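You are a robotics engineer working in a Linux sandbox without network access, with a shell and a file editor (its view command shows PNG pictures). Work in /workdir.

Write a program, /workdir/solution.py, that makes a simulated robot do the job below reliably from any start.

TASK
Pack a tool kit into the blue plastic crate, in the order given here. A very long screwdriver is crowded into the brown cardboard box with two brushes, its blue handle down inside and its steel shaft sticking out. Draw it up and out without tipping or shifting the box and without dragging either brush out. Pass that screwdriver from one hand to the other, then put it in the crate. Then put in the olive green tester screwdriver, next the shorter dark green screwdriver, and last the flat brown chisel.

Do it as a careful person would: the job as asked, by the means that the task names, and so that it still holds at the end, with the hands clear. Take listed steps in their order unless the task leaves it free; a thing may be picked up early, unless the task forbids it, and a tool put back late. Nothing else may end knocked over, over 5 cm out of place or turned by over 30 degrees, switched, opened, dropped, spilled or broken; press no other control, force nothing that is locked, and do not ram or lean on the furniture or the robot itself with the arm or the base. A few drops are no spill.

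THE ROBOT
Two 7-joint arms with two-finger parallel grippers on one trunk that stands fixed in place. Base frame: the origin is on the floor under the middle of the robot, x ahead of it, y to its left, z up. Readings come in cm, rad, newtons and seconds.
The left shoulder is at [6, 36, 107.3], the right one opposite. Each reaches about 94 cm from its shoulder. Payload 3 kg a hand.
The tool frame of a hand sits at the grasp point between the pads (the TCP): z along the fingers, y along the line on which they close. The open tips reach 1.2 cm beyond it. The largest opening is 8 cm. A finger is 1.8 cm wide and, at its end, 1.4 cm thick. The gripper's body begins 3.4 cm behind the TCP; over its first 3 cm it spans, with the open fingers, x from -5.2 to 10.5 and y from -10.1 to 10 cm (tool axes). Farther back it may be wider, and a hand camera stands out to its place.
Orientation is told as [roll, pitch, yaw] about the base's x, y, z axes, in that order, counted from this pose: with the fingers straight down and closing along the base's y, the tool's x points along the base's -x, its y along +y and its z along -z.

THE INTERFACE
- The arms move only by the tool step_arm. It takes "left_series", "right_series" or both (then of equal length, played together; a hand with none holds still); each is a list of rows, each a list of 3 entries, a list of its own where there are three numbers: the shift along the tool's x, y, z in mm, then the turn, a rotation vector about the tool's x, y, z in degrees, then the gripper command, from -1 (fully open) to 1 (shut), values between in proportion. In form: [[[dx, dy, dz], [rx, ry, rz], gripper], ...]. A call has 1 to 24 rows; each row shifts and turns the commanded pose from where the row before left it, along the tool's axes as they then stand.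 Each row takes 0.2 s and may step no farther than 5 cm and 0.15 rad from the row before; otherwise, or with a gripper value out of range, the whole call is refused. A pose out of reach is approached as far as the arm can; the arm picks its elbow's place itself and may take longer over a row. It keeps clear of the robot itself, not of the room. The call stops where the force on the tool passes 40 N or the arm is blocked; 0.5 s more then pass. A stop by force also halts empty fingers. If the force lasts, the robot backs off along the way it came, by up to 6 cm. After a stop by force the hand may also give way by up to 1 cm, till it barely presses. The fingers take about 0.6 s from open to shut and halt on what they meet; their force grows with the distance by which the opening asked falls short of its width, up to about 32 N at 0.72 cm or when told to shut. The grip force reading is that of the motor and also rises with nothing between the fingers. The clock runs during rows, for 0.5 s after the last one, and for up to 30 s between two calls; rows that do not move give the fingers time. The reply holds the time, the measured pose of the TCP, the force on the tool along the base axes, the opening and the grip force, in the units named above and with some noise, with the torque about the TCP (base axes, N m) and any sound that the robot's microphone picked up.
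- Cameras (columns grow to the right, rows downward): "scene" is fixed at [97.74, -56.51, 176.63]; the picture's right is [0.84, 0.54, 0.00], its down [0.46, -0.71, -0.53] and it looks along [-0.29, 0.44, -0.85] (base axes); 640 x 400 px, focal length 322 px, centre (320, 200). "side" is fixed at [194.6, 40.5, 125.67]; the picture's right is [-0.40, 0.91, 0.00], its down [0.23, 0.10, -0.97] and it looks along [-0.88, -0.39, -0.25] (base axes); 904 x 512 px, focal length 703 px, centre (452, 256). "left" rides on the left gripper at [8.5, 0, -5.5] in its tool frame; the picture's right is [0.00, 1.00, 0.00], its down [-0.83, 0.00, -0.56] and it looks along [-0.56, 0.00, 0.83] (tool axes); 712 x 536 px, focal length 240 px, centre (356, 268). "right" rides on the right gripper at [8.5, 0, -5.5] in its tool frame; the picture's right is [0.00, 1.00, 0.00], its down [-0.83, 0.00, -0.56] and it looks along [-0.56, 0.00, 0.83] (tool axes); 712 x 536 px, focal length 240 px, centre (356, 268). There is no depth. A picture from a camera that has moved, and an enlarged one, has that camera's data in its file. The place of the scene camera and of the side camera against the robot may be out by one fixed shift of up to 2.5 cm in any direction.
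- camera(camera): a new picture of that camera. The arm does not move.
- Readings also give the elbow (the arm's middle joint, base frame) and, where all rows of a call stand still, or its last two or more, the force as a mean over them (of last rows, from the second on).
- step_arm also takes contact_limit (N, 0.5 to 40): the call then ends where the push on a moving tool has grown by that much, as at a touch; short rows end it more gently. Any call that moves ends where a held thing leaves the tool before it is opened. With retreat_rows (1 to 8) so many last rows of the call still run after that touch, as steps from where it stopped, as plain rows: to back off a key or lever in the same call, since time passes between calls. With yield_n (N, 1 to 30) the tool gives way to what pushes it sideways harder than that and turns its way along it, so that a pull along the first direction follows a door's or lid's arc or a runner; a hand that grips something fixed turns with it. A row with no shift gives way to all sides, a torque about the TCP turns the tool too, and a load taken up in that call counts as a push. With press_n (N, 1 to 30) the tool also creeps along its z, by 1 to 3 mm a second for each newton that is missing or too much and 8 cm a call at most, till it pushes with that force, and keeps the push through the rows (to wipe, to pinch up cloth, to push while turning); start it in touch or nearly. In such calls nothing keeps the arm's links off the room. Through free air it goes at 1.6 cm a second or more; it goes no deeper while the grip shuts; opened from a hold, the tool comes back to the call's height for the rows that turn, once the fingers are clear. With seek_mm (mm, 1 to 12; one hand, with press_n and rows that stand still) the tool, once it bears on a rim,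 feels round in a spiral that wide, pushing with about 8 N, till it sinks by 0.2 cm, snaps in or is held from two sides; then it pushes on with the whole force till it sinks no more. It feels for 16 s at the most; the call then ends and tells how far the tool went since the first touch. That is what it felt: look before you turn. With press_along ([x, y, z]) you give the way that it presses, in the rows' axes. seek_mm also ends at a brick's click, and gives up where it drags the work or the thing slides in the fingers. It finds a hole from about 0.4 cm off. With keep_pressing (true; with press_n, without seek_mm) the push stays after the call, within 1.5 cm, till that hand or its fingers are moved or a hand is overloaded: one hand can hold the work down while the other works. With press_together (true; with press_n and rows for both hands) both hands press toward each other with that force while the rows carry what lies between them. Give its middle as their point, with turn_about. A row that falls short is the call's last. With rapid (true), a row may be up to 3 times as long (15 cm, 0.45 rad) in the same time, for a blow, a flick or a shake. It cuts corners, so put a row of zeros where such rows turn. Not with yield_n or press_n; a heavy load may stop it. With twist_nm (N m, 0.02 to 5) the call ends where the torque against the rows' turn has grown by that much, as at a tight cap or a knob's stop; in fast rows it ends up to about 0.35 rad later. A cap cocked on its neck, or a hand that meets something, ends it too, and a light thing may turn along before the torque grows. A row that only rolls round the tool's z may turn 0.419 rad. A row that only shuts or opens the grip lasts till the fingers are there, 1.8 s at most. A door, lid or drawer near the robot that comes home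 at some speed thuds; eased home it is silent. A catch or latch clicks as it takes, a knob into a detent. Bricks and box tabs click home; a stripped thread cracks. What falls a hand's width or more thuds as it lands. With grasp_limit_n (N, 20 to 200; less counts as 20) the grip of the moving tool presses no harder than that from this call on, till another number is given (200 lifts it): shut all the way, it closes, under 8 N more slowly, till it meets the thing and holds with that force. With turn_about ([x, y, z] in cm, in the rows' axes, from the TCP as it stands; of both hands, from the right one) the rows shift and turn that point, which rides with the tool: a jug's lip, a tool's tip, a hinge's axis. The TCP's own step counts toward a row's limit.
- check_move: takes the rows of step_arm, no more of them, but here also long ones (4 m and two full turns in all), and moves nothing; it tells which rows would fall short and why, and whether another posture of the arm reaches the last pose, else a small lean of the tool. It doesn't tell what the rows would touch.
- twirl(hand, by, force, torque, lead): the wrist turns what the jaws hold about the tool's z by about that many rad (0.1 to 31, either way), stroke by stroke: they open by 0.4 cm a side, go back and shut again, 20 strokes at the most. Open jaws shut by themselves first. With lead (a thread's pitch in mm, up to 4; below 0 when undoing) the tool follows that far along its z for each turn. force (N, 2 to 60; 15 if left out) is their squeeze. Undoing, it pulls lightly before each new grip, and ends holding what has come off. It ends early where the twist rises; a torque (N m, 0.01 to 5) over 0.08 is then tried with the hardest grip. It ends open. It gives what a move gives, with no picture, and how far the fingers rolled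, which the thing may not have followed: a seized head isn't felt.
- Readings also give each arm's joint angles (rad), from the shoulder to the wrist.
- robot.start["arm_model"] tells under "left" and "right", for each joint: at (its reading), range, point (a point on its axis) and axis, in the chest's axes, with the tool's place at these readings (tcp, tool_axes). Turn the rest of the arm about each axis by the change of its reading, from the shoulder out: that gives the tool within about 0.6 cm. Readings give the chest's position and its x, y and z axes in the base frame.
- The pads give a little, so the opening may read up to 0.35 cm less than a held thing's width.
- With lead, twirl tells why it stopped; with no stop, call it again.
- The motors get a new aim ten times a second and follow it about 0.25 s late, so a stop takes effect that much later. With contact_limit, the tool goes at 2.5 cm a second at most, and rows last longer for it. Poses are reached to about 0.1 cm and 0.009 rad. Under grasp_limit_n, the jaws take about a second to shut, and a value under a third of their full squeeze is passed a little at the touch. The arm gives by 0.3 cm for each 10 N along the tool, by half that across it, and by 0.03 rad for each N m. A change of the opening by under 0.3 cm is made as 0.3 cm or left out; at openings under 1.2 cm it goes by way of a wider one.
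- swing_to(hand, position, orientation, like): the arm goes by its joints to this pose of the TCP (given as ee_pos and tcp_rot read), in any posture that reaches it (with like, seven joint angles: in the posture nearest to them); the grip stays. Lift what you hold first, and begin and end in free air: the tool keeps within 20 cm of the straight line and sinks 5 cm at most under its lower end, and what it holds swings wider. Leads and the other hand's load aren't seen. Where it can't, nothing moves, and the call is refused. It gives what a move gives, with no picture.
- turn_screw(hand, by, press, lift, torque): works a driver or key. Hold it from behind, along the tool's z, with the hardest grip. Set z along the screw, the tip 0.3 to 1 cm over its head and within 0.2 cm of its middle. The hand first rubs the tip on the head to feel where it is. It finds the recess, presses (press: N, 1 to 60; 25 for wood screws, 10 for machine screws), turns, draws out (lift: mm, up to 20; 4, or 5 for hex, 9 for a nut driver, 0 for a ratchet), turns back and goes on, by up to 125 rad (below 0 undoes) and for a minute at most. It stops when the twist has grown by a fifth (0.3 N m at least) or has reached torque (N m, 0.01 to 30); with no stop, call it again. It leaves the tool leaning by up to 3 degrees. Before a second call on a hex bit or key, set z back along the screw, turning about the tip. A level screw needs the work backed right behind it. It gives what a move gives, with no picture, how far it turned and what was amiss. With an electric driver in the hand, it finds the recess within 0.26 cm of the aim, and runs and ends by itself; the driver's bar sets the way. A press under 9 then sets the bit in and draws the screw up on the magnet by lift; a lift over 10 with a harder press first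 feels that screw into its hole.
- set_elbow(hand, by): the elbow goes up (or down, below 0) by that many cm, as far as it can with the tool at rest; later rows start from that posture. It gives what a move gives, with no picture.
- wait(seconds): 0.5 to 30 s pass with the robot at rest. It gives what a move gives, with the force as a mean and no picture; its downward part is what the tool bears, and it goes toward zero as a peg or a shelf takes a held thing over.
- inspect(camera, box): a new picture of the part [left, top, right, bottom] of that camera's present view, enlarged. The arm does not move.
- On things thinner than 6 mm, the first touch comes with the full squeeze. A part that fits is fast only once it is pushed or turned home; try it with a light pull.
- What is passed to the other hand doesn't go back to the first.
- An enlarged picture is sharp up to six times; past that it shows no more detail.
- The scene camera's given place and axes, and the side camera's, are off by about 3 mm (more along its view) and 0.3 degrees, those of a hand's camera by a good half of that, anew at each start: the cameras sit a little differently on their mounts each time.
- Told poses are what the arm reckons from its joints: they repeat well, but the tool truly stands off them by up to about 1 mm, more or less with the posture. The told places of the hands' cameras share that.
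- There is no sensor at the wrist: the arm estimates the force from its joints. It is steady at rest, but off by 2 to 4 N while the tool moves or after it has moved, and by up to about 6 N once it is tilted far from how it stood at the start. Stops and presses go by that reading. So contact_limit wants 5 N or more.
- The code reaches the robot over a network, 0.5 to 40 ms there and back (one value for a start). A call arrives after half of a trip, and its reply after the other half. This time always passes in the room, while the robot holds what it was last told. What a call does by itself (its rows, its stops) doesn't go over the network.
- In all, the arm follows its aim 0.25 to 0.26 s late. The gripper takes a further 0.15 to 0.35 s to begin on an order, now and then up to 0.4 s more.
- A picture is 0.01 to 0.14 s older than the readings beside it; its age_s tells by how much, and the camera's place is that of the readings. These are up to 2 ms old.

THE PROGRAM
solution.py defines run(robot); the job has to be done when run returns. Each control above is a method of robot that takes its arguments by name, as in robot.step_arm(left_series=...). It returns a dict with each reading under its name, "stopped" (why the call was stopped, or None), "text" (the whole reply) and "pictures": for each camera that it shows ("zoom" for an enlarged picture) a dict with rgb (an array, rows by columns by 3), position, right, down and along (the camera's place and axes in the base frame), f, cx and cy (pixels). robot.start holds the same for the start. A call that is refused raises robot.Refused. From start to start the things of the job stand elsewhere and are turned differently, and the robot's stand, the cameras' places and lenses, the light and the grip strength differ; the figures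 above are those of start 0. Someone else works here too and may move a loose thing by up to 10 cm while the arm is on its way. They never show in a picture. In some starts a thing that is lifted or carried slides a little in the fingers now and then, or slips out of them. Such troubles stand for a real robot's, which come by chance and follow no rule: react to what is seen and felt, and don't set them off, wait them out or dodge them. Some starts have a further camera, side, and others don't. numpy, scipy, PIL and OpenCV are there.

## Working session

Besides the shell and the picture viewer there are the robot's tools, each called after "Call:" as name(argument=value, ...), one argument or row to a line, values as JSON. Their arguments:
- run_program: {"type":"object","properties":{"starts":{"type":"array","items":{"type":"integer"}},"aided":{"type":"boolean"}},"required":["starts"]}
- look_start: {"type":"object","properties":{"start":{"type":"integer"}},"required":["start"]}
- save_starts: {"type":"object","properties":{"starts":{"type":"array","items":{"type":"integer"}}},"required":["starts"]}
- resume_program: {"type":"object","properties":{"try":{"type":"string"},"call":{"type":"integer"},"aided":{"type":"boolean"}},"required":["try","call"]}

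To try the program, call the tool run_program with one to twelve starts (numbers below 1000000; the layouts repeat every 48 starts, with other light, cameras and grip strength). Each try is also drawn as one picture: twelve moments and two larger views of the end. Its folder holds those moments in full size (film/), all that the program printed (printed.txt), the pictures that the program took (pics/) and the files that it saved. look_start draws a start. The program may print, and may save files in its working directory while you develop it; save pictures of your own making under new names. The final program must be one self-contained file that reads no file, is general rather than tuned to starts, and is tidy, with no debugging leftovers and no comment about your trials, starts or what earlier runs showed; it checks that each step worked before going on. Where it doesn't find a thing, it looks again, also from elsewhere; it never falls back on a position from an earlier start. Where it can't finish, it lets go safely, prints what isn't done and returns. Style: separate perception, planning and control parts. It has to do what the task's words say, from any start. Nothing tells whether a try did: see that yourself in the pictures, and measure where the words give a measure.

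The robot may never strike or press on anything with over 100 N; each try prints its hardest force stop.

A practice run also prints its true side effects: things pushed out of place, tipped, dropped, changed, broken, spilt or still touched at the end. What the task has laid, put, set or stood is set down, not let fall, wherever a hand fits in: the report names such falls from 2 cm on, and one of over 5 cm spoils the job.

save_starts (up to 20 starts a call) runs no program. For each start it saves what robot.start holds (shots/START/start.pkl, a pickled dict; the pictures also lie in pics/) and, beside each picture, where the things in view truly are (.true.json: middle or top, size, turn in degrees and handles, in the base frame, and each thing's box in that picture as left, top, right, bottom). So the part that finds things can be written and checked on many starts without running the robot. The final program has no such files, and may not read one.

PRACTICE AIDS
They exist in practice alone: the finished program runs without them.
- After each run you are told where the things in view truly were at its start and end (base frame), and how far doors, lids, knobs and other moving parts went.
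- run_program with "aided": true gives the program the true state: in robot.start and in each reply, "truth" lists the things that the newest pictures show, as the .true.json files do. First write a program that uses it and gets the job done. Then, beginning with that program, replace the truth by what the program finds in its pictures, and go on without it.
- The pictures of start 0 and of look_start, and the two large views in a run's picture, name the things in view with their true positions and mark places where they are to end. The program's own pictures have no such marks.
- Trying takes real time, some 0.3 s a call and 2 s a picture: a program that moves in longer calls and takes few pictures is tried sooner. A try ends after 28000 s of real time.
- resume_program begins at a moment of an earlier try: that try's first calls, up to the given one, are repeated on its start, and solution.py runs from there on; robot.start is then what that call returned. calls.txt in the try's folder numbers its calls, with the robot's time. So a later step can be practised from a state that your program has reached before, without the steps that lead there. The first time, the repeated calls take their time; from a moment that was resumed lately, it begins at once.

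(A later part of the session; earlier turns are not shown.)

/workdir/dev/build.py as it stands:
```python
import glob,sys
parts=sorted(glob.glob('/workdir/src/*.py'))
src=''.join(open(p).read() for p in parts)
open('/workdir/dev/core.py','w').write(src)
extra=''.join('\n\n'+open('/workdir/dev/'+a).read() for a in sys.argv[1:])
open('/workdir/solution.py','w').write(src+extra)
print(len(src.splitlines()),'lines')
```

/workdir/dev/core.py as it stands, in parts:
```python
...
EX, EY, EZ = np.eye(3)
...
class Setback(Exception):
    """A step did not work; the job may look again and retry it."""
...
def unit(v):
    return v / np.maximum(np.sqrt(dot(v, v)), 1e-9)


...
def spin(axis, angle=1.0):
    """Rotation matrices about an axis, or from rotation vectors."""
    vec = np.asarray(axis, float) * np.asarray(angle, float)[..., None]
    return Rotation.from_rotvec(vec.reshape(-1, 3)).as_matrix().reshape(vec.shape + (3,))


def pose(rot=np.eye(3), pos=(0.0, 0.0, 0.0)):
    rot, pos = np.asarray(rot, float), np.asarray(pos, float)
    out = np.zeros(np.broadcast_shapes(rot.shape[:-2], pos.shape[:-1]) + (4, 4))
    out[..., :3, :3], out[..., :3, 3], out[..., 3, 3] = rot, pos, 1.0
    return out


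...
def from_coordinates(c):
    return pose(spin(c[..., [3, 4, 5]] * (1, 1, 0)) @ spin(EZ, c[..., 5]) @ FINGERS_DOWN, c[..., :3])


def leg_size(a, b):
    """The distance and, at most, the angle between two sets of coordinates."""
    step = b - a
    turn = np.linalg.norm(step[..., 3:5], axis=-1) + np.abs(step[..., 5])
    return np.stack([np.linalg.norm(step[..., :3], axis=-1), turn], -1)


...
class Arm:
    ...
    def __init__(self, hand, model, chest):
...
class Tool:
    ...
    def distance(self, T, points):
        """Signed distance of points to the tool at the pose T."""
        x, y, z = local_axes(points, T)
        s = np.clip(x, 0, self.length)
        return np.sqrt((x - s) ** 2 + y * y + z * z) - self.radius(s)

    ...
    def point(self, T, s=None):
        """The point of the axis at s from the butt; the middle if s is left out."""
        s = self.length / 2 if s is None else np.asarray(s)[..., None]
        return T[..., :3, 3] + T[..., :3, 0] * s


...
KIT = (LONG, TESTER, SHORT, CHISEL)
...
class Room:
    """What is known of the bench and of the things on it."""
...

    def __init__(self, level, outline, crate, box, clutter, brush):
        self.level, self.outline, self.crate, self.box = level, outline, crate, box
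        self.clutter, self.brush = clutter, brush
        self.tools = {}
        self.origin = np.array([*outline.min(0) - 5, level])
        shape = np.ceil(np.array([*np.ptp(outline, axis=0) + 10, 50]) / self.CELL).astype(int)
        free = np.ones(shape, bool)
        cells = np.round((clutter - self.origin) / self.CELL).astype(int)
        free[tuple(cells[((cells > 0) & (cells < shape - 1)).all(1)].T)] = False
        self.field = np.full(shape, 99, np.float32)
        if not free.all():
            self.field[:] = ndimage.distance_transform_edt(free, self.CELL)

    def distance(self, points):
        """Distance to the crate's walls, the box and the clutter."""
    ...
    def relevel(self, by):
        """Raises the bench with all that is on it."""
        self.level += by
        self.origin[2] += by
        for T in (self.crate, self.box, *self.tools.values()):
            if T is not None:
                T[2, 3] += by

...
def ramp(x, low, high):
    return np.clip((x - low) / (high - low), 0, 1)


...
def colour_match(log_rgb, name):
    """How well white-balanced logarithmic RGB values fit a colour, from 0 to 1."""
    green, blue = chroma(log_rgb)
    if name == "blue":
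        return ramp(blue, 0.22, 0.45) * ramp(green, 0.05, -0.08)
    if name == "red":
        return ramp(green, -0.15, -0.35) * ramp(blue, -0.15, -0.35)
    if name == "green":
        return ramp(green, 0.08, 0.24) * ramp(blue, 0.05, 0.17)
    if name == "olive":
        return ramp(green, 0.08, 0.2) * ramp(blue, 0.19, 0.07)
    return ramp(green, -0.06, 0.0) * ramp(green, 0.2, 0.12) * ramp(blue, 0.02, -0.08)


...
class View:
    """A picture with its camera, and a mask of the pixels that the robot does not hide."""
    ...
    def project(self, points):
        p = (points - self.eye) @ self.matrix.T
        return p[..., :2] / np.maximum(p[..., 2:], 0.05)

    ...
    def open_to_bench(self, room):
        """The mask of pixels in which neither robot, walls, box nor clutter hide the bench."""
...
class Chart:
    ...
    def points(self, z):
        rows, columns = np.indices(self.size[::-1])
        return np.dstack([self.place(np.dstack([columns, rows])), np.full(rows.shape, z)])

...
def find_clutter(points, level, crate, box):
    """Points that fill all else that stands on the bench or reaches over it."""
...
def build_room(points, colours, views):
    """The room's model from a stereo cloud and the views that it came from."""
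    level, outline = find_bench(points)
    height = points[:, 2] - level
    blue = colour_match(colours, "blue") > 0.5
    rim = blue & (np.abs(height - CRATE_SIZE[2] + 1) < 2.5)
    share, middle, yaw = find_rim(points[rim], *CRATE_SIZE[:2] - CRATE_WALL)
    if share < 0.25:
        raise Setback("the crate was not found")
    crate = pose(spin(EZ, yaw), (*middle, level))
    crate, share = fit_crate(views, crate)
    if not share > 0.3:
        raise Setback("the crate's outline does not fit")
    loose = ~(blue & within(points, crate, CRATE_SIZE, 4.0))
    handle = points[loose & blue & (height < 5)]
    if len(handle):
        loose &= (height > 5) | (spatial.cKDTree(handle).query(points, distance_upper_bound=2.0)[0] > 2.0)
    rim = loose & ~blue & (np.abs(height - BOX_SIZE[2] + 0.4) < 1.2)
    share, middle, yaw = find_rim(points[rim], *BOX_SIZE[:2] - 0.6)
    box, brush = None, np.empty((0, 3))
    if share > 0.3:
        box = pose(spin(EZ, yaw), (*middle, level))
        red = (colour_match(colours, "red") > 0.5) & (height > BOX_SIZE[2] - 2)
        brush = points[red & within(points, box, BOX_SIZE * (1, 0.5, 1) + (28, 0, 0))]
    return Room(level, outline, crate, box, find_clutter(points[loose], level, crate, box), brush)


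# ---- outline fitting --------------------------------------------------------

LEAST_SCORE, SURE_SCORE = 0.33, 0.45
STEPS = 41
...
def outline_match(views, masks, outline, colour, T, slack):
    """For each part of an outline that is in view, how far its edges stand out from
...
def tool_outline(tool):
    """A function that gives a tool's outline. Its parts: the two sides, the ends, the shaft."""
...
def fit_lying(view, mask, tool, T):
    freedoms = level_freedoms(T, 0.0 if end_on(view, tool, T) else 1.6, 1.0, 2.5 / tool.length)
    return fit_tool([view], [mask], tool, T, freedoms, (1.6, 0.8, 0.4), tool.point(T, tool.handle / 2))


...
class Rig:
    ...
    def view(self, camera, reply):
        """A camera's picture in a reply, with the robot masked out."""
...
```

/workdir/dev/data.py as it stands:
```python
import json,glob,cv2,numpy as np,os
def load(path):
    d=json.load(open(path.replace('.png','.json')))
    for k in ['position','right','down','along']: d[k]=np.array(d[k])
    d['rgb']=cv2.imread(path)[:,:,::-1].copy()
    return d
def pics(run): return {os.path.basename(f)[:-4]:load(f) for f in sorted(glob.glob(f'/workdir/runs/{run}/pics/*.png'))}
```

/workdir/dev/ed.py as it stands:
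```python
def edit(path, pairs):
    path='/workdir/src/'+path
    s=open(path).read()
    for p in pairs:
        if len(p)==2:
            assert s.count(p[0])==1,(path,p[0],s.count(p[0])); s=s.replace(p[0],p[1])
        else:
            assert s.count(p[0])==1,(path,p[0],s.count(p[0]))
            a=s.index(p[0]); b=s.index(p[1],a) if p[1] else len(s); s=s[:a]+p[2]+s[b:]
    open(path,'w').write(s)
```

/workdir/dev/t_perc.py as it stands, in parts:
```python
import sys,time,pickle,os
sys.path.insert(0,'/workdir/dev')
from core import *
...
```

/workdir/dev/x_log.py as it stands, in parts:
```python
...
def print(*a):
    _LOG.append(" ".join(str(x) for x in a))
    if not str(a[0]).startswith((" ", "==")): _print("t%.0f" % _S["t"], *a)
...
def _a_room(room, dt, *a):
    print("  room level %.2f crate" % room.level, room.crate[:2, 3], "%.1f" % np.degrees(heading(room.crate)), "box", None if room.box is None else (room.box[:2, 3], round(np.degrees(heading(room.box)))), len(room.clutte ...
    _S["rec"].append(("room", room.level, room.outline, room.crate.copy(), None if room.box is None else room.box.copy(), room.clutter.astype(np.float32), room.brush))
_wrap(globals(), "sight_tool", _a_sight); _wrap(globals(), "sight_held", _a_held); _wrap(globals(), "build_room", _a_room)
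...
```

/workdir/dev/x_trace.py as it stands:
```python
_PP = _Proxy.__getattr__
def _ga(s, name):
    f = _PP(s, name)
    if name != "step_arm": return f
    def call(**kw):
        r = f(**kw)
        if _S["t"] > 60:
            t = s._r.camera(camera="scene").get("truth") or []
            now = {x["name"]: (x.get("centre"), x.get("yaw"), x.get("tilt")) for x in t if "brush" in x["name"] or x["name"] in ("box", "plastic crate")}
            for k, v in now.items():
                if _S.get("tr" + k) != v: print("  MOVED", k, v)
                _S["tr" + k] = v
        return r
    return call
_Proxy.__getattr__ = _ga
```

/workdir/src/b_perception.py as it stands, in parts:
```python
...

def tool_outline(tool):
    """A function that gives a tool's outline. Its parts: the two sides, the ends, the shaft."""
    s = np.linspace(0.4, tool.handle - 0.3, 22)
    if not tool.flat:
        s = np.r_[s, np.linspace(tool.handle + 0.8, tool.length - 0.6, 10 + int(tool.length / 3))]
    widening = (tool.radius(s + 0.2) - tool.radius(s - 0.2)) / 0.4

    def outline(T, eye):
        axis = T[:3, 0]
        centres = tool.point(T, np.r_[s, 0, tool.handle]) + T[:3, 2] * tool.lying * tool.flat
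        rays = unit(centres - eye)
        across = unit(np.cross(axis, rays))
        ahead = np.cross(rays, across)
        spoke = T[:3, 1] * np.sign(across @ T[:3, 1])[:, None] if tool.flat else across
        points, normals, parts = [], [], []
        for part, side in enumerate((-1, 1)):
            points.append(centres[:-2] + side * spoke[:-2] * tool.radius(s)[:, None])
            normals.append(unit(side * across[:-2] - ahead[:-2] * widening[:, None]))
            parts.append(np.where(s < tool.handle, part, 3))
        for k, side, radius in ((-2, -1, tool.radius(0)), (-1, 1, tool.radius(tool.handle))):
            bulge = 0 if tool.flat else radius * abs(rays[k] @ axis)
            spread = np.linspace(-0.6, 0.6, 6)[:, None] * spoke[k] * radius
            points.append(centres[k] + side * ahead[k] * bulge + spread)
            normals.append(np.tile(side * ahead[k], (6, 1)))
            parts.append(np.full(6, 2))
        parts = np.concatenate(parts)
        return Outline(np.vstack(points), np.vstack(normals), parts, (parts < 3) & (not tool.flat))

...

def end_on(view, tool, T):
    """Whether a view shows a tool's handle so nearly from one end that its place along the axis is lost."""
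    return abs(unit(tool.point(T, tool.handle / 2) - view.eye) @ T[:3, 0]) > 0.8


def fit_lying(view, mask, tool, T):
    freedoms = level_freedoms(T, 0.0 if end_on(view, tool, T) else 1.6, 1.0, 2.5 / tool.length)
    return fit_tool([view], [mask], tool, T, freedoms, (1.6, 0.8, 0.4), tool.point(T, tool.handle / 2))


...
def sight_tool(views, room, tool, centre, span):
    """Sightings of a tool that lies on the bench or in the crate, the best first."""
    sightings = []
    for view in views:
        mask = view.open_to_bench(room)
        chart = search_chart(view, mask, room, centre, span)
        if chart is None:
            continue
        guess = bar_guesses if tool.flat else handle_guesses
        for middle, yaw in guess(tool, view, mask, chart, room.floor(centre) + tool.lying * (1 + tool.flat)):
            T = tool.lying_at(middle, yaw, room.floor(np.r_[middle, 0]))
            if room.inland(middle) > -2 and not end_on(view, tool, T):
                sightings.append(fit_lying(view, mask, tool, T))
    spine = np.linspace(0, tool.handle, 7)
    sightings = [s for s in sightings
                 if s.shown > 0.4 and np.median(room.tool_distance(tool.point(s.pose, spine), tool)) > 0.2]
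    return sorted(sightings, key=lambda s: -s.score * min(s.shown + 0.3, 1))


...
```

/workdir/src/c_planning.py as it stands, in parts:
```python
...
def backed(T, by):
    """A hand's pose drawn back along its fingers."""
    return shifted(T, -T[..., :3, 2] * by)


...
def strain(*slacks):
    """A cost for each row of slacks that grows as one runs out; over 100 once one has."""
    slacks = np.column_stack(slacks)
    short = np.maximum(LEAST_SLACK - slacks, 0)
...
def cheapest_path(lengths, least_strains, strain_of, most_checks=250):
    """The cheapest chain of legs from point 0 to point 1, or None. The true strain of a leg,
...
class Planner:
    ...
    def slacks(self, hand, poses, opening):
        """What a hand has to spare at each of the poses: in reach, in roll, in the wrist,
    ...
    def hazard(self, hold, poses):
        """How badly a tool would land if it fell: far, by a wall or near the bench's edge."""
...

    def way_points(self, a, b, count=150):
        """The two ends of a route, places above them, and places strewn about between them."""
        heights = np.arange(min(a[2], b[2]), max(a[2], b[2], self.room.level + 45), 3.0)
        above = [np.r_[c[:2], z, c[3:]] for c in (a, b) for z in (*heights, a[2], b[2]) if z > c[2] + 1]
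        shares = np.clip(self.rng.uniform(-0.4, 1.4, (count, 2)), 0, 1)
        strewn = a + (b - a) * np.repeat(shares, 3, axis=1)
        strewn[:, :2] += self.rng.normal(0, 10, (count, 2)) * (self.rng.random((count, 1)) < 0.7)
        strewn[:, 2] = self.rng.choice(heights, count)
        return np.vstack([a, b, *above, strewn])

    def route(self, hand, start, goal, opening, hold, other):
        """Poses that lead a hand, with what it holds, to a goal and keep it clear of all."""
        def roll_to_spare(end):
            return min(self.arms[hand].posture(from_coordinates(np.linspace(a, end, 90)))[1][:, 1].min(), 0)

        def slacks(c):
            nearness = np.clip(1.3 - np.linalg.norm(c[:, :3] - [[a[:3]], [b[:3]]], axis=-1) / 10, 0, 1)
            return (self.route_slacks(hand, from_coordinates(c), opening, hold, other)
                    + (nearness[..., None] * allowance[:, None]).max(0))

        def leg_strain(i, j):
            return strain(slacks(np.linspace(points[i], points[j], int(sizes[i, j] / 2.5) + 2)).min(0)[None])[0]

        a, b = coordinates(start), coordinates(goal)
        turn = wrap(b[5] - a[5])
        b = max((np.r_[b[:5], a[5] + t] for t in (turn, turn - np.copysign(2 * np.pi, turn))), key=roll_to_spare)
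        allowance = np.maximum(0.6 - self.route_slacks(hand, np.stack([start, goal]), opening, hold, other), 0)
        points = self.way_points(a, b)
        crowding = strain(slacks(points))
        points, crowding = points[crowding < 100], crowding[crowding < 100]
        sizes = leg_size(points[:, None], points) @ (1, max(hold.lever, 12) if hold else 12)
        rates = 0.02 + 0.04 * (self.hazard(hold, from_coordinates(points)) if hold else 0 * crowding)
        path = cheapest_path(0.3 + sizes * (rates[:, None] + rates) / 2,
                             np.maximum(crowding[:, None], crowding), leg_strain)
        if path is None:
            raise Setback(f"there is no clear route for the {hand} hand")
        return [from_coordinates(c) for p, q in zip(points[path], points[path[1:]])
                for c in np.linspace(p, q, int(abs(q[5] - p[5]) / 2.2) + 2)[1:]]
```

```bash
cd /workdir && cat > dev/replay.py <<'E'
"""helpers to replay rec.pkl perception records"""
import sys,pickle,glob
sys.path.insert(0,'/workdir/dev')
import core
from core import *
np.set_printoptions(precision=2,suppress=True,linewidth=200)
TOOLS={t.name:t for t in KIT}
def mkview(d):
    v=View.__new__(View); v.rgb=cv2.imdecode(d['rgb'],1); v.eye,v.matrix,v.focal=d['eye'],d['matrix'],d['focal']; v.size=v.rgb.shape[1::-1]
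    v.log=np.log(cv2.GaussianBlur(v.rgb.astype(np.float32),(0,0),0.7)+12)-d['cast']
    v.clear=np.unpackbits(d['clear'])[:v.rgb.shape[0]*v.rgb.shape[1]].reshape(v.rgb.shape[:2]).astype(np.float32); return v
def load(run):
    rec=pickle.load(open(f'/workdir/runs/{run}/rec.pkl','rb')); r=[x for x in rec if x[0]=='room'][-1]
    room=Room(r[1],r[2],r[3],r[4],r[5].astype(float)); return rec,room
def setroom(room,d):
    room.relevel(d['level']-room.level); room.crate=d['crate'].copy(); room.tools={TOOLS[k]:T for k,T in d['tools'].items()}
def overlay(view,tool,T,mask=None,col=(255,0,255),im=None):
    if im is None:
        im=view.rgb.copy(); 
        if mask is not None: im[mask<0.5]=im[mask<0.5]//2+40
    for p in view.project(tool_outline(tool)(T,view.eye).points):
        if np.abs(p).max()<3000: cv2.circle(im,(int(p[0]),int(p[1])),1,col,-1)
    return im
def save(ims,cols=2,name='/workdir/dev/m1.png',scale=1):
    ims=[cv2.resize(i,(int(712*scale),int(536*scale)),interpolation=cv2.INTER_AREA) for i in ims]
    while len(ims)%cols: ims.append(ims[0]*0)
    cv2.imwrite(name,np.vstack([np.hstack(ims[k:k+cols]) for k in range(0,len(ims),cols)])[...,::-1])
E
python3 - <<'E'
import sys; sys.path.insert(0,'/workdir/dev')
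from ed import edit
edit('a_models.py',[("    def __init__(self, level, outline, crate, box, clutter, brush):\n        self.level, self.outline, self.crate, self.box = level, outline, crate, box\n        self.clutter, self.brush = clutter, brush\n",
"    def __init__(self, level, outline, crate, box, clutter):\n        self.level, self.outline, self.crate, self.box, self.clutter = level, outline, crate, box, clutter\n")])
edit('b_perception.py',[("    box, brush = None, np.empty((0, 3))\n","\n\n# ---- outline fitting","""    box = pose(spin(EZ, yaw), (*middle, level)) if share > 0.3 else None
    return Room(level, outline, crate, box, find_clutter(points[loose], level, crate, box))
"""),("""    if name == "red":
        return ramp(green, -0.15, -0.35) * ramp(blue, -0.15, -0.35)
""","")])
E
sed -i 's/, room.brush))/))/' dev/x_log.py; grep -n "Room(" dev/t_perc.py; python3 dev/build.py x_log.py; cat > /tmp/a.py <<'E'
from replay import *
rec,room=load('016_start4'); ims=[]
for r in [r for r in rec if r[0]=='again'][:7:2]:
    v=mkview(r[1][0]); setroom(room,r[2]); tool=TOOLS[r[3]]; m=v.open_to_bench(room)
    s=fit_lying(v,m,tool,r[4]); print(s.score,outline_match([v],[m],tool_outline(tool),tool.colour,s.pose,0.2),abs(unit(tool.point(s.pose,4.7)-v.eye)@s.pose[:3,0]))
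    ims.append(overlay(v,tool,s.pose,m))
save(ims)
E
cd dev && python3 /tmp/a.py 2>&1 | tail -5; PYTHONPATH=/workdir/dev python3 /tmp/a.py
```

```text
18:    return Room(75.,np.array([[edge,-80],[125,-80],[125,50],[edge,50.]]),pose(spin(EZ,np.radians(c['yaw'])),(*c['top'][:2],75)),box,carry(box,pts),np.empty((0,3)))
1919 lines
Traceback (most recent call last):
  File "/tmp/a.py", line 1, in <module>
    from replay import *
ModuleNotFoundError: No module named 'replay'Traceback (most recent call last):
  File "/tmp/a.py", line 1, in <module>
    from replay import *
  File "/workdir/dev/replay.py", line 4, in <module>
    import core
  File "/workdir/dev/core.py", line 10, in <module>
    import cv2
ModuleNotFoundError: No module named 'cv2'
```

View /workdir/dev/m1.png

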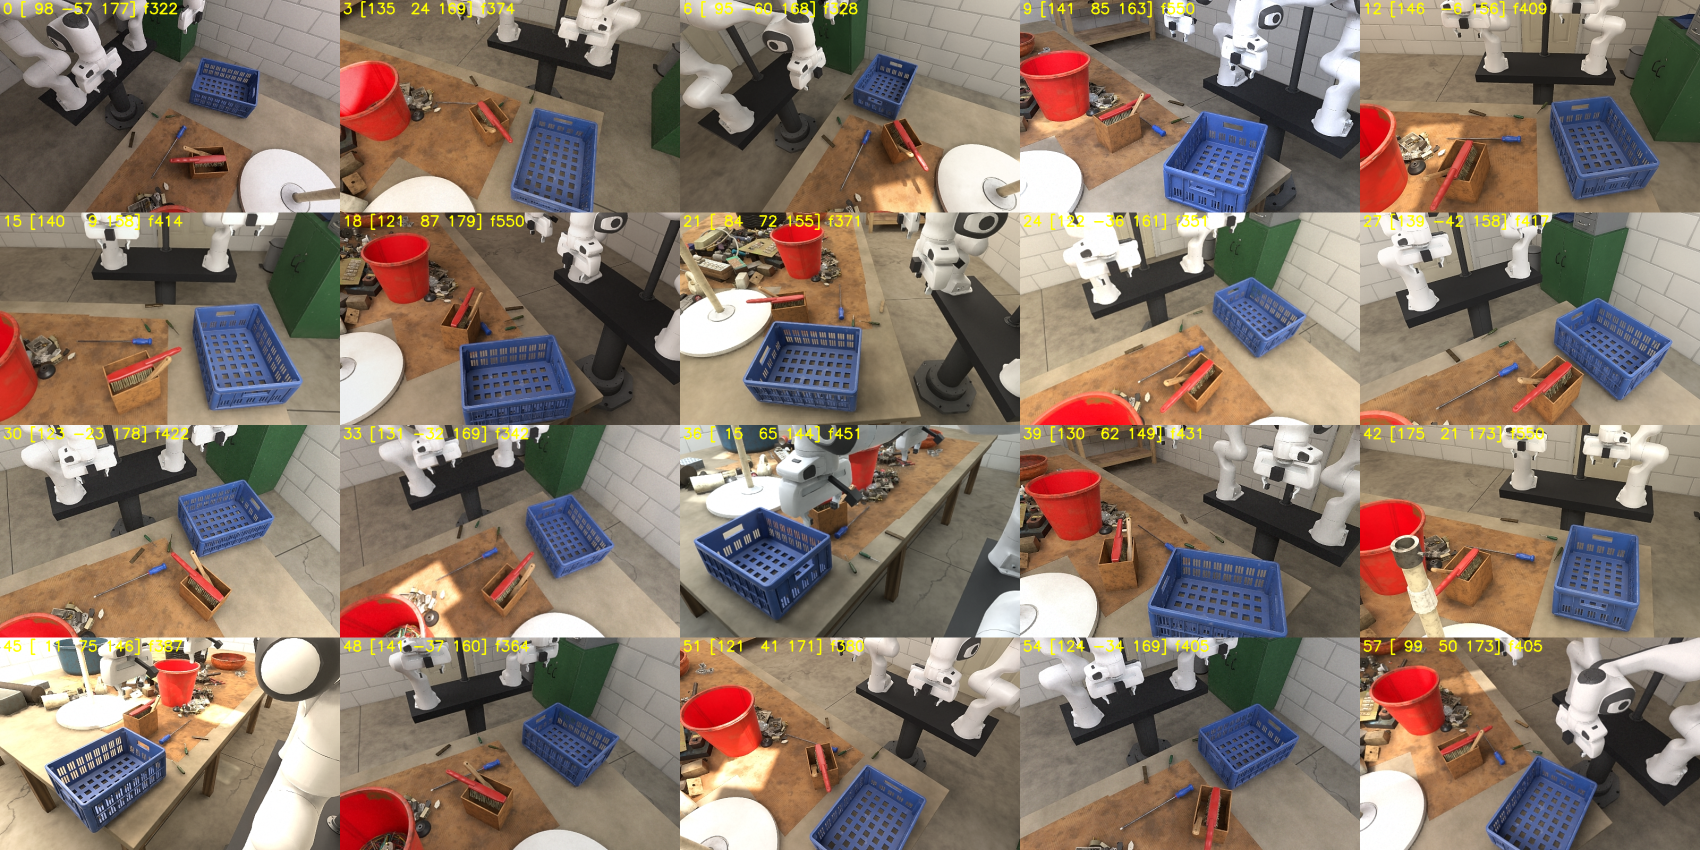

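```bash
cd /workdir && sed -i 's/,carry(box,pts),np.empty((0,3)))/,carry(box,pts))/' dev/t_perc.py && cat > dev/py <<'E'
#!/bin/bash
OMP_NUM_THREADS=1 OPENBLAS_NUM_THREADS=1 PYTHONPATH=/workdir/dev:$PYTHONPATH exec python3 "$@"
E
chmod +x dev/py; sed -i 's/^save(ims)/save(ims,scale=0.75)/' /tmp/a.py; dev/py /tmp/a.py
```

```text
0.220072 ({np.int64(0): np.float32(0.7029299), np.int64(1): np.float32(0.41806033), np.int64(2): np.float32(0.10754935), np.int64(3): np.float32(0.56137663)}, np.float64(1.0)) 0.9204598309629897
0.21529166 ({np.int64(0): np.float32(0.75527114), np.int64(1): np.float32(0.49202034), np.int64(2): np.float32(-0.017820006), np.int64(3): np.float32(0.56414187)}, np.float64(1.0)) 0.8930433184813419
0.22333801 ({np.int64(0): np.float32(0.73644733), np.int64(1): np.float32(0.513179), np.int64(2): np.float32(-0.0060291425), np.int64(3): np.float32(0.56722325)}, np.float64(1.0)) 0.8979089514032458
0.639429 ({np.int64(3): np.float32(0.639429)}, np.float64(0.42)) 0.680212048590243
```

View /workdir/dev/m1.png

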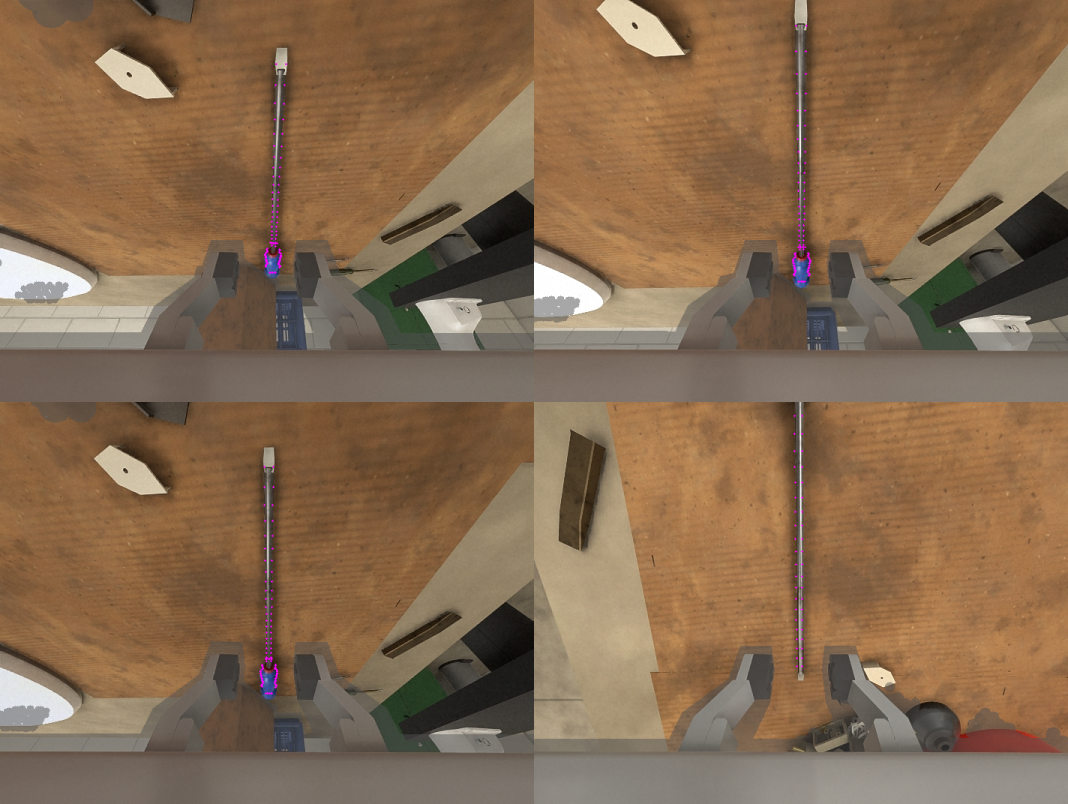

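```bash
cd /workdir && cat > /tmp/e.py <<'E'
from ed import edit
edit('b_perception.py',[
("""            bulge = 0 if tool.flat else radius * abs(rays[k] @ axis)
""","""            if end_on(eye, tool, T):
                continue
            bulge = 0 if tool.flat else radius * abs(rays[k] @ axis)
"""),
('''def end_on(view, tool, T):
    """Whether a view shows a tool's handle so nearly from one end that its place along the axis is lost."""
    return abs(unit(tool.point(T, tool.handle / 2) - view.eye) @ T[:3, 0]) > 0.8


''',''),
('''def tool_outline(tool):''','''def end_on(eye, tool, T):
    """Whether an eye sees a tool's handle so nearly from one end that its place along the axis is lost."""
    return abs(unit(tool.point(T, tool.handle / 2) - eye) @ T[:3, 0]) > 0.8


def tool_outline(tool):'''),
("0.0 if end_on(view, tool, T)","0.0 if end_on(view.eye, tool, T)"),
("and not end_on(view, tool, T)","and not end_on(view.eye, tool, T)"),
])
edit('c_planning.py',[
("""    def route(self, hand, start, goal, opening, hold, other):""",'''    def blocked_legs(self, poses):
        """For each pair of poses, whether the straight way between them leads the palm into something."""
        palms = backed(poses, 7)[:, :3, 3].astype(np.float32)
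        return self.room.distance(np.linspace(palms[:, None], palms, 16)[1:-1]).min(0) < 2.8

    def route(self, hand, start, goal, opening, hold, other):'''),
("        points = self.way_points(a, b)\n","        return [from_coordinates(c) for p, q in zip(points[path]","""        for count in (150, 0, 60):
            points = self.way_points(a, b, count)
            crowding = strain(slacks(points))
            points, crowding = points[crowding < 100], crowding[crowding < 100]
            poses = from_coordinates(points)
            sizes = leg_size(points[:, None], points) @ (1, max(hold.lever, 12) if hold else 12)
            rates = 0.02 + 0.04 * (self.hazard(hold, poses) if hold else 0 * crowding)
            path = cheapest_path(0.3 + sizes * (rates[:, None] + rates) / 2,
                                 np.maximum(crowding[:, None], crowding) + 100 * self.blocked_legs(poses), leg_strain)
            if path:
                break
        else:
            raise Setback(f"there is no clear route for the {hand} hand")
"""),
("def way_points(self, a, b, count=150):","def way_points(self, a, b, count):"),
])
E
dev/py /tmp/e.py && python3 dev/build.py x_log.py && dev/py /tmp/a.py; (dev/py dev/fake.py 9 28 & dev/py dev/fake.py 22 4; wait)
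```

```text
1930 lines
0.38811943 ({np.int64(0): np.float32(0.7029299), np.int64(1): np.float32(0.41806033), np.int64(3): np.float32(0.56137663)}, np.float64(1.0)) 0.9204598309629897
0.5479157 ({np.int64(0): np.float32(0.75527114), np.int64(1): np.float32(0.49202034), np.int64(3): np.float32(0.56414187)}, np.float64(1.0)) 0.8930433184813419
0.5593978 ({np.int64(0): np.float32(0.73644733), np.int64(1): np.float32(0.513179), np.int64(3): np.float32(0.56722325)}, np.float64(1.0)) 0.8979089514032458
0.639429 ({np.int64(3): np.float32(0.639429)}, np.float64(0.42)) 0.680212048590243
  9 ok   falls 0.1 0.1 0.2 0.1 hand 1.6 arm 2.6 load 1.4 other 4.8 reach 1.7 grasps 5 t222 cpu16
 22 ok   falls 0.4 0.3 0.2 1.2 hand 1.5 arm 1.9 load 2.5 other 4.0 reach 3.2 grasps 5 t210 cpu17
  4 ok   falls 0.4 0.0 -0.1 0.5 hand 2.2 arm 1.6 load 1.8 other 3.3 reach 1.4 grasps 5 t219 cpu12
 28 ok   falls 0.8 1.0 0.5 1.3 hand 0.5 arm 0.8 load 1.3 other 6.3 reach 1.2 grasps 6 t250 cpu18
```

Call:
run_program(
  starts=[66,75,54,70,51,68,84,48,50,53,79,85],
  aided=true,
)

```text
start 66: the program ran to its end; ended at 357 s after 146 calls; force stops 0; side effects: none; picture: runs/017_start66/film.png
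truly, at the start (base frame, cm): screwdriver middle [81.9, -30.3, 76.0], turned -86.0 degrees; resale crate top [85.9, 23.6, 76.2], turned 162.0 degrees; tester screwdriver middle [64.3, -17.1, 75.7], turned -4.0 degrees; screwdriver middle [66.9, -11.1, 75.8], turned 171.0 degrees; cold chisel middle [59.4, -25.0, 75.5], turned 164.0 degrees; box middle [93.0, -16.1, 82.5], turned 49.0 degrees
truly, at the end (base frame, cm): screwdriver middle [85.4, 23.3, 77.2], turned -50.0 degrees; resale crate top [85.9, 23.6, 76.2], turned 162.0 degrees; tester screwdriver middle [78.8, 20.6, 76.9], turned -69.0 degrees; screwdriver middle [83.7, 17.3, 76.9], turned -98.0 degrees; cold chisel middle [88.9, 28.8, 76.7], turned -104.0 degrees; box middle [93.0, -16.1, 82.5], turned 49.0 degrees
t154 The long screwdriver is in the crate.
t202 The tester screwdriver is in the crate.
t234 Setback: the left hand lost what it held.
t298 The short screwdriver is in the crate.
t351 The chisel is in the crate.

start 75: the program ran to its end; ended at 593 s after 238 calls; force stops 0; side effects: none; picture: runs/017_start75/film.png
truly, at the start (base frame, cm): screwdriver middle [81.7, -30.6, 76.1], turned -90.0 degrees; resale crate top [98.3, 26.5, 76.2], turned -176.0 degrees; tester screwdriver middle [55.0, -13.9, 75.7], turned -74.0 degrees; screwdriver middle [65.7, -8.3, 75.8], turned 93.0 degrees; cold chisel middle [58.5, -34.7, 75.5], turned -168.0 degrees; box middle [103.2, -8.1, 82.5], turned 101.0 degrees
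truly, at the end (base frame, cm): screwdriver middle [98.4, 26.5, 77.2], turned -14.0 degrees; resale crate top [98.3, 26.5, 76.2], turned -176.0 degrees; tester screwdriver middle [90.6, 22.6, 76.9], turned 0.0 degrees; screwdriver middle [87.0, 24.4, 76.9], turned 175.0 degrees; cold chisel middle [87.8, 24.0, 78.1], turned -170.0 degrees; box middle [103.2, -8.1, 82.5], turned 101.0 degrees
t60 Setback: a move was stopped: stopped in row 6 (right hand): the held thing left the tool; the commanded pose is now the measured one.
t92 Setback: the right hand lost what it held.
t245 The long screwdriver is in the crate.
t270 Setback: the fingers closed to 0.0 cm, not on the tester screwdriver.
t344 The tester screwdriver is in the crate.
t417 Setback: a move was stopped: stopped in row 13 (left hand): the held thing left the tool; the commanded pose is now the measured one.
t474 The short screwdriver is in the crate.
t499 Setback: the right hand lost what it held.
t585 The chisel is in the crate.

start 54: the program ran to its end; ended at 316 s after 155 calls; force stops 0; side effects: tester screwdriver on the floor; picture: runs/017_start54/film.png
truly, at the start (base frame, cm): screwdriver middle [81.7, -25.6, 76.1], turned -90.0 degrees; resale crate top [78.7, 27.4, 76.2], turned 88.0 degrees; tester screwdriver middle [57.7, 14.9, 75.7], turned 76.0 degrees; screwdriver middle [63.2, -9.3, 75.8], turned -39.0 degrees; cold chisel middle [62.6, -23.3, 75.5], turned -18.0 degrees; box middle [99.5, -9.1, 82.5], turned 135.0 degrees
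truly, at the end (base frame, cm): screwdriver middle [81.7, 27.9, 77.2], turned 63.0 degrees; resale crate top [78.7, 27.4, 76.2], turned 88.0 degrees; tester screwdriver middle [59.8, -34.1, 0.7], turned 160.0 degrees; screwdriver middle [63.2, -9.3, 75.8], turned -39.0 degrees; cold chisel middle [62.6, -23.3, 75.5], turned -18.0 degrees; box middle [99.5, -9.1, 82.5], turned 135.0 degrees
t168 The long screwdriver is in the crate.
t189 Setback: the fingers closed to 0.3 cm, not on the tester screwdriver.
t196 Setback: the tester screwdriver is not where it was seen.
t307 Stopped: the tester screwdriver was not found.
t307 Not packed: tester screwdriver, short screwdriver, chisel.

start 70: the program ran to its end; ended at 381 s after 164 calls; force stops 1, the hardest at 40 N; side effects: none; picture: runs/017_start70/film.png
truly, at the start (base frame, cm): screwdriver middle [68.0, -26.8, 76.0], turned -83.0 degrees; resale crate top [78.7, 29.3, 76.2], turned 104.0 degrees; tester screwdriver middle [54.1, -1.5, 75.7], turned -53.0 degrees; screwdriver middle [66.2, -6.3, 75.8], turned -174.0 degrees; cold chisel middle [73.4, 0.9, 75.5], turned -150.0 degrees; box middle [85.1, -23.2, 82.5], turned 49.0 degrees; hand brush middle [80.5, -27.6, 89.2], turned 48.0 degrees; wire brush middle [78.9, -23.9, 86.0], turned 51.0 degrees
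truly, at the end (base frame, cm): screwdriver middle [77.7, 29.5, 77.2], turned -110.0 degrees; resale crate top [78.7, 29.3, 76.2], turned 104.0 degrees; tester screwdriver middle [79.8, 21.5, 77.2], turned -56.0 degrees; screwdriver middle [75.1, 30.5, 76.9], turned -126.0 degrees; cold chisel middle [70.5, 37.8, 76.7], turned -25.0 degrees; box middle [85.1, -23.2, 82.5], turned 49.0 degrees
t204 The long screwdriver is in the crate.
t226 Setback: the fingers closed to 0.0 cm, not on the tester screwdriver.
t273 The tester screwdriver is in the crate.
t319 The short screwdriver is in the crate.
t378 The chisel is in the crate.

start 51: the program ran to its end; ended at 279 s after 106 calls; force stops 0; side effects: none; picture: runs/017_start51/film.png
truly, at the start (base frame, cm): screwdriver middle [80.4, -30.9, 76.0], turned -71.0 degrees; resale crate top [96.7, 28.0, 76.2], turned -174.0 degrees; tester screwdriver middle [58.7, 4.7, 75.7], turned -178.0 degrees; screwdriver middle [71.1, -10.0, 75.8], turned 165.0 degrees; cold chisel middle [61.5, -35.5, 75.5], turned -127.0 degrees; box middle [89.8, -8.7, 82.5], turned -122.0 degrees
truly, at the end (base frame, cm): screwdriver middle [87.3, -29.1, 76.0], turned 4.0 degrees; resale crate top [96.7, 28.0, 76.2], turned -174.0 degrees; tester screwdriver middle [58.7, 4.7, 75.7], turned -178.0 degrees; screwdriver middle [71.1, -10.0, 75.8], turned 165.0 degrees; cold chisel middle [61.5, -35.5, 75.5], turned -127.0 degrees; box middle [89.8, -8.7, 82.5], turned -122.0 degrees; hand brush middle [93.0, -3.5, 89.4], turned -122.0 degrees; wire brush middle [96.0, -7.1, 86.0], turned -121.0 degrees
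t158 Setback: the left hand fell short.
t182 Setback: the left hand did not get hold of the long screwdriver.
t192 Setback: the left hand fell short.
t194 Setback: the left hand fell short.
t197 Setback: the left hand fell short.
t199 Setback: the left hand fell short.
t202 Setback: the left hand fell short.
t204 Setback: the left hand fell short.
t206 Setback: the left hand fell short.
t208 Setback: the left hand fell short.
t210 Setback: the left hand fell short.
t212 Setback: the left hand fell short.
t215 Setback: the left hand fell short.
t217 Setback: the left hand fell short.
t219 Setback: the left hand fell short.
t237 Setback: the left hand fell short.
t241 Setback: the left hand fell short.
t243 Setback: the left hand fell short.
t245 Setback: the left hand fell short.
t247 Setback: the left hand fell short.
t247 Stopped: the long screwdriver could not be packed.
t247 Not packed: long screwdriver, tester screwdriver, short screwdriver, chisel.

start 68: the program ran to its end; ended at 309 s after 127 calls; force stops 0; side effects: none; picture: runs/017_start68/film.png
truly, at the start (base frame, cm): screwdriver middle [71.7, -30.6, 76.1], turned -90.0 degrees; resale crate top [70.0, 30.7, 76.2], turned -178.0 degrees; tester screwdriver middle [58.6, 0.6, 75.7], turned -142.0 degrees; screwdriver middle [50.2, -15.9, 75.8], turned 136.0 degrees; cold chisel middle [47.3, -37.9, 75.5], turned -77.0 degrees; box middle [83.7, -26.5, 82.5], turned 101.0 degrees; plastic crate middle [70.0, 30.7, 83.5], turned -178.0 degrees
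truly, at the end (base frame, cm): screwdriver middle [69.9, 31.4, 77.2], turned 151.0 degrees; resale crate top [70.0, 30.7, 76.2], turned -178.0 degrees; tester screwdriver middle [61.2, 25.4, 76.9], turned -131.0 degrees; screwdriver middle [74.9, 36.1, 76.9], turned 134.0 degrees; cold chisel middle [70.1, 23.5, 76.7], turned -70.0 degrees; box middle [83.7, -26.5, 82.5], turned 101.0 degrees
t136 The long screwdriver is in the crate.
t188 The tester screwdriver is in the crate.
t206 Setback: the left hand lost what it held.
t256 The short screwdriver is in the crate.
t305 The chisel is in the crate.

start 84: the program ran to its end; ended at 243 s after 131 calls; force stops 0; side effects: none; picture: runs/017_start84/film.png
truly, at the start (base frame, cm): screwdriver middle [76.0, -22.4, 76.0], turned -83.0 degrees; resale crate top [81.5, 28.0, 76.2], turned -178.0 degrees; tester screwdriver middle [58.4, 6.0, 75.7], turned -31.0 degrees; screwdriver middle [53.9, -1.9, 75.8], turned 180.0 degrees; cold chisel middle [52.6, -22.8, 75.5], turned 178.0 degrees; box middle [84.0, -9.0, 82.5], turned 77.0 degrees; hand brush middle [82.8, -14.6, 89.2], turned 77.0 degrees; wire brush middle [79.0, -12.4, 85.9], turned 67.0 degrees
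truly, at the end (base frame, cm): screwdriver middle [82.1, 27.2, 77.2], turned -31.0 degrees; resale crate top [81.5, 28.0, 76.2], turned -178.0 degrees; tester screwdriver middle [57.6, 0.1, 76.4], turned -96.0 degrees; screwdriver middle [53.9, -2.2, 75.7], turned 180.0 degrees; cold chisel middle [52.6, -22.8, 75.5], turned 178.0 degrees; box middle [84.0, -9.0, 82.5], turned 77.0 degrees; wire brush middle [79.0, -12.4, 85.9], turned 67.0 degrees; hand brush middle [82.8, -14.6, 89.2], turned 77.0 degrees; plastic crate middle [81.5, 28.0, 83.5], turned -178.0 degrees
t154 The long screwdriver is in the crate.
t195 Setback: the left hand fell short.
t197 Setback: the left hand fell short.
t198 Setback: the left hand fell short.
t199 Setback: the left hand fell short.
t201 Setback: the left hand fell short.
t202 Setback: the left hand fell short.
t203 Setback: the left hand fell short.
t204 Setback: the left hand fell short.
t206 Setback: the left hand fell short.
t207 Setback: the left hand fell short.
t208 Setback: the left hand fell short.
t210 Setback: the left hand fell short.
t211 Setback: the left hand fell short.
t212 Setback: the left hand fell short.
t214 Setback: the left hand fell short.
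t215 Setback: the left hand fell short.
t216 Setback: the left hand fell short.
t218 Setback: the left hand fell short.
t219 Setback: the left hand fell short.
t220 Setback: the left hand fell short.
t221 Setback: the left hand fell short.
t223 Setback: the left hand fell short.
t225 Setback: the left hand fell short.
t225 Stopped: the tester screwdriver could not be packed.
t225 Not packed: tester screwdriver, short screwdriver, chisel.

start 48: the program ran to its end; ended at 399 s after 155 calls; force stops 0; side effects: none; picture: runs/017_start48/film.png
truly, at the start (base frame, cm): screwdriver middle [81.7, -30.6, 76.1], turned -90.0 degrees; resale crate top [90.3, 24.7, 76.2], turned -166.0 degrees; tester screwdriver middle [71.6, -8.6, 75.7], turned 43.0 degrees; screwdriver middle [58.2, -15.2, 75.8], turned 177.0 degrees; cold chisel middle [58.2, -36.9, 75.5], turned 118.0 degrees; box middle [103.4, -27.0, 82.5], turned 36.0 degrees; plastic crate middle [90.3, 24.7, 83.5], turned -166.0 degrees
truly, at the end (base frame, cm): screwdriver middle [91.4, 22.4, 77.2], turned -10.0 degrees; resale crate top [90.3, 24.7, 76.2], turned -166.0 degrees; tester screwdriver middle [84.0, 19.3, 76.9], turned -12.0 degrees; screwdriver middle [86.1, 30.8, 76.9], turned 85.0 degrees; cold chisel middle [87.4, 20.5, 76.7], turned 165.0 degrees; box middle [103.4, -27.0, 82.5], turned 36.0 degrees
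t200 The long screwdriver is in the crate.
t250 The tester screwdriver is in the crate.
t304 The short screwdriver is in the crate.
t390 The chisel is in the crate.

start 50: the program ran to its end; ended at 392 s after 157 calls; force stops 0; side effects: none; picture: runs/017_start50/film.png
truly, at the start (base frame, cm): screwdriver middle [81.7, -20.6, 76.1], turned -90.0 degrees; resale crate top [90.4, 33.0, 76.2], turned -107.0 degrees; tester screwdriver middle [55.1, 18.2, 75.7], turned 87.0 degrees; screwdriver middle [70.9, -7.2, 75.8], turned 179.0 degrees; cold chisel middle [60.9, 5.2, 75.5], turned -58.0 degrees; box middle [109.0, -11.8, 82.5], turned -72.0 degrees
truly, at the end (base frame, cm): screwdriver middle [93.8, 31.7, 77.2], turned 50.0 degrees; resale crate top [90.4, 33.0, 76.2], turned -107.0 degrees; tester screwdriver middle [88.8, 34.0, 76.9], turned 4.0 degrees; screwdriver middle [84.7, 28.4, 76.9], turned 4.0 degrees; cold chisel middle [88.2, 39.9, 76.7], turned -179.0 degrees; box middle [109.0, -11.8, 82.5], turned -72.0 degrees
t200 The long screwdriver is in the crate.
t222 Setback: the fingers closed to 0.0 cm, not on the tester screwdriver.
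t271 The tester screwdriver is in the crate.
t331 The short screwdriver is in the crate.
t384 The chisel is in the crate.

start 53: the program ran to its end; ended at 351 s after 139 calls; force stops 0; side effects: none; picture: runs/017_start53/film.png
truly, at the start (base frame, cm): screwdriver middle [81.7, -25.6, 76.1], turned -90.0 degrees; resale crate top [95.4, 30.0, 76.2], turned -176.0 degrees; tester screwdriver middle [67.1, -21.7, 75.7], turned -36.0 degrees; screwdriver middle [68.5, -9.5, 75.8], turned 98.0 degrees; cold chisel middle [63.1, -34.0, 75.5], turned -70.0 degrees; box middle [102.7, -12.0, 82.5], turned 47.0 degrees
truly, at the end (base frame, cm): screwdriver middle [95.4, 33.1, 77.2], turned 25.0 degrees; resale crate top [95.4, 30.0, 76.2], turned -176.0 degrees; tester screwdriver middle [90.9, 22.6, 76.9], turned -35.0 degrees; screwdriver middle [89.2, 34.9, 76.9], turned 51.0 degrees; cold chisel middle [83.5, 33.5, 77.4], turned 165.0 degrees; box middle [102.7, -12.0, 82.5], turned 47.0 degrees
t146 The long screwdriver is in the crate.
t193 The tester screwdriver is in the crate.
t241 The short screwdriver is in the crate.
t342 The chisel is in the crate.

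start 79: the program ran to its end; ended at 540 s after 199 calls; force stops 0; side effects: none; picture: runs/017_start79/film.png
truly, at the start (base frame, cm): screwdriver middle [81.7, -25.6, 76.1], turned -90.0 degrees; resale crate top [92.3, 24.1, 76.2], turned 71.0 degrees; tester screwdriver middle [68.2, -21.7, 75.7], turned -43.0 degrees; screwdriver middle [60.1, -8.5, 75.8], turned -169.0 degrees; cold chisel middle [57.2, -28.5, 75.5], turned -60.0 degrees; box middle [104.8, -12.2, 82.5], turned 68.0 degrees
truly, at the end (base frame, cm): screwdriver middle [91.8, 20.6, 77.2], turned -147.0 degrees; resale crate top [92.3, 24.1, 76.2], turned 71.0 degrees; tester screwdriver middle [89.8, 26.6, 76.9], turned -2.0 degrees; screwdriver middle [83.8, 20.4, 76.9], turned 178.0 degrees; cold chisel middle [86.0, 22.9, 76.7], turned 175.0 degrees; box middle [104.8, -12.2, 82.5], turned 68.0 degrees
t8 Setback: there is no clear way to lay the long screwdriver in the crate.
t169 Setback: the left hand did not get hold of the long screwdriver.
t291 The long screwdriver is in the crate.
t321 Setback: the fingers closed to 0.0 cm, not on the tester screwdriver.
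t429 The tester screwdriver is in the crate.
t475 The short screwdriver is in the crate.
t532 The chisel is in the crate.

start 85: the program ran to its end; ended at 306 s after 129 calls; force stops 0; side effects: none; picture: runs/017_start85/film.png
truly, at the start (base frame, cm): screwdriver middle [81.7, -25.6, 76.1], turned -90.0 degrees; resale crate top [71.5, 27.1, 76.2], turned -10.0 degrees; tester screwdriver middle [55.6, -13.4, 75.7], turned 98.0 degrees; screwdriver middle [72.3, -2.8, 75.8], turned 69.0 degrees; cold chisel middle [66.0, -18.0, 75.5], turned 0.0 degrees; box middle [70.3, -31.2, 82.5], turned 135.0 degrees; hand brush middle [74.6, -35.4, 89.4], turned 135.0 degrees; wire brush middle [70.5, -37.7, 86.1], turned 133.0 degrees; plastic crate middle [71.5, 27.1, 83.5], turned -10.0 degrees
truly, at the end (base frame, cm): screwdriver middle [72.1, 28.1, 77.2], turned 20.0 degrees; resale crate top [71.5, 27.1, 76.2], turned -10.0 degrees; tester screwdriver middle [77.1, 22.4, 76.9], turned 59.0 degrees; screwdriver middle [68.2, 33.9, 76.9], turned 49.0 degrees; cold chisel middle [69.7, 20.1, 76.7], turned -114.0 degrees; box middle [70.1, -31.7, 82.5], turned 137.0 degrees; hand brush middle [74.6, -35.6, 89.2], turned 137.0 degrees; wire brush middle [70.6, -38.0, 86.0], turned 135.0 degrees
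t124 The long screwdriver is in the crate.
t149 Setback: a move was stopped: stopped in row 8 (left hand): the held thing left the tool; the commanded pose is now the measured one.
t197 The tester screwdriver is in the crate.
t247 The short screwdriver is in the crate.
t301 The chisel is in the crate.
```

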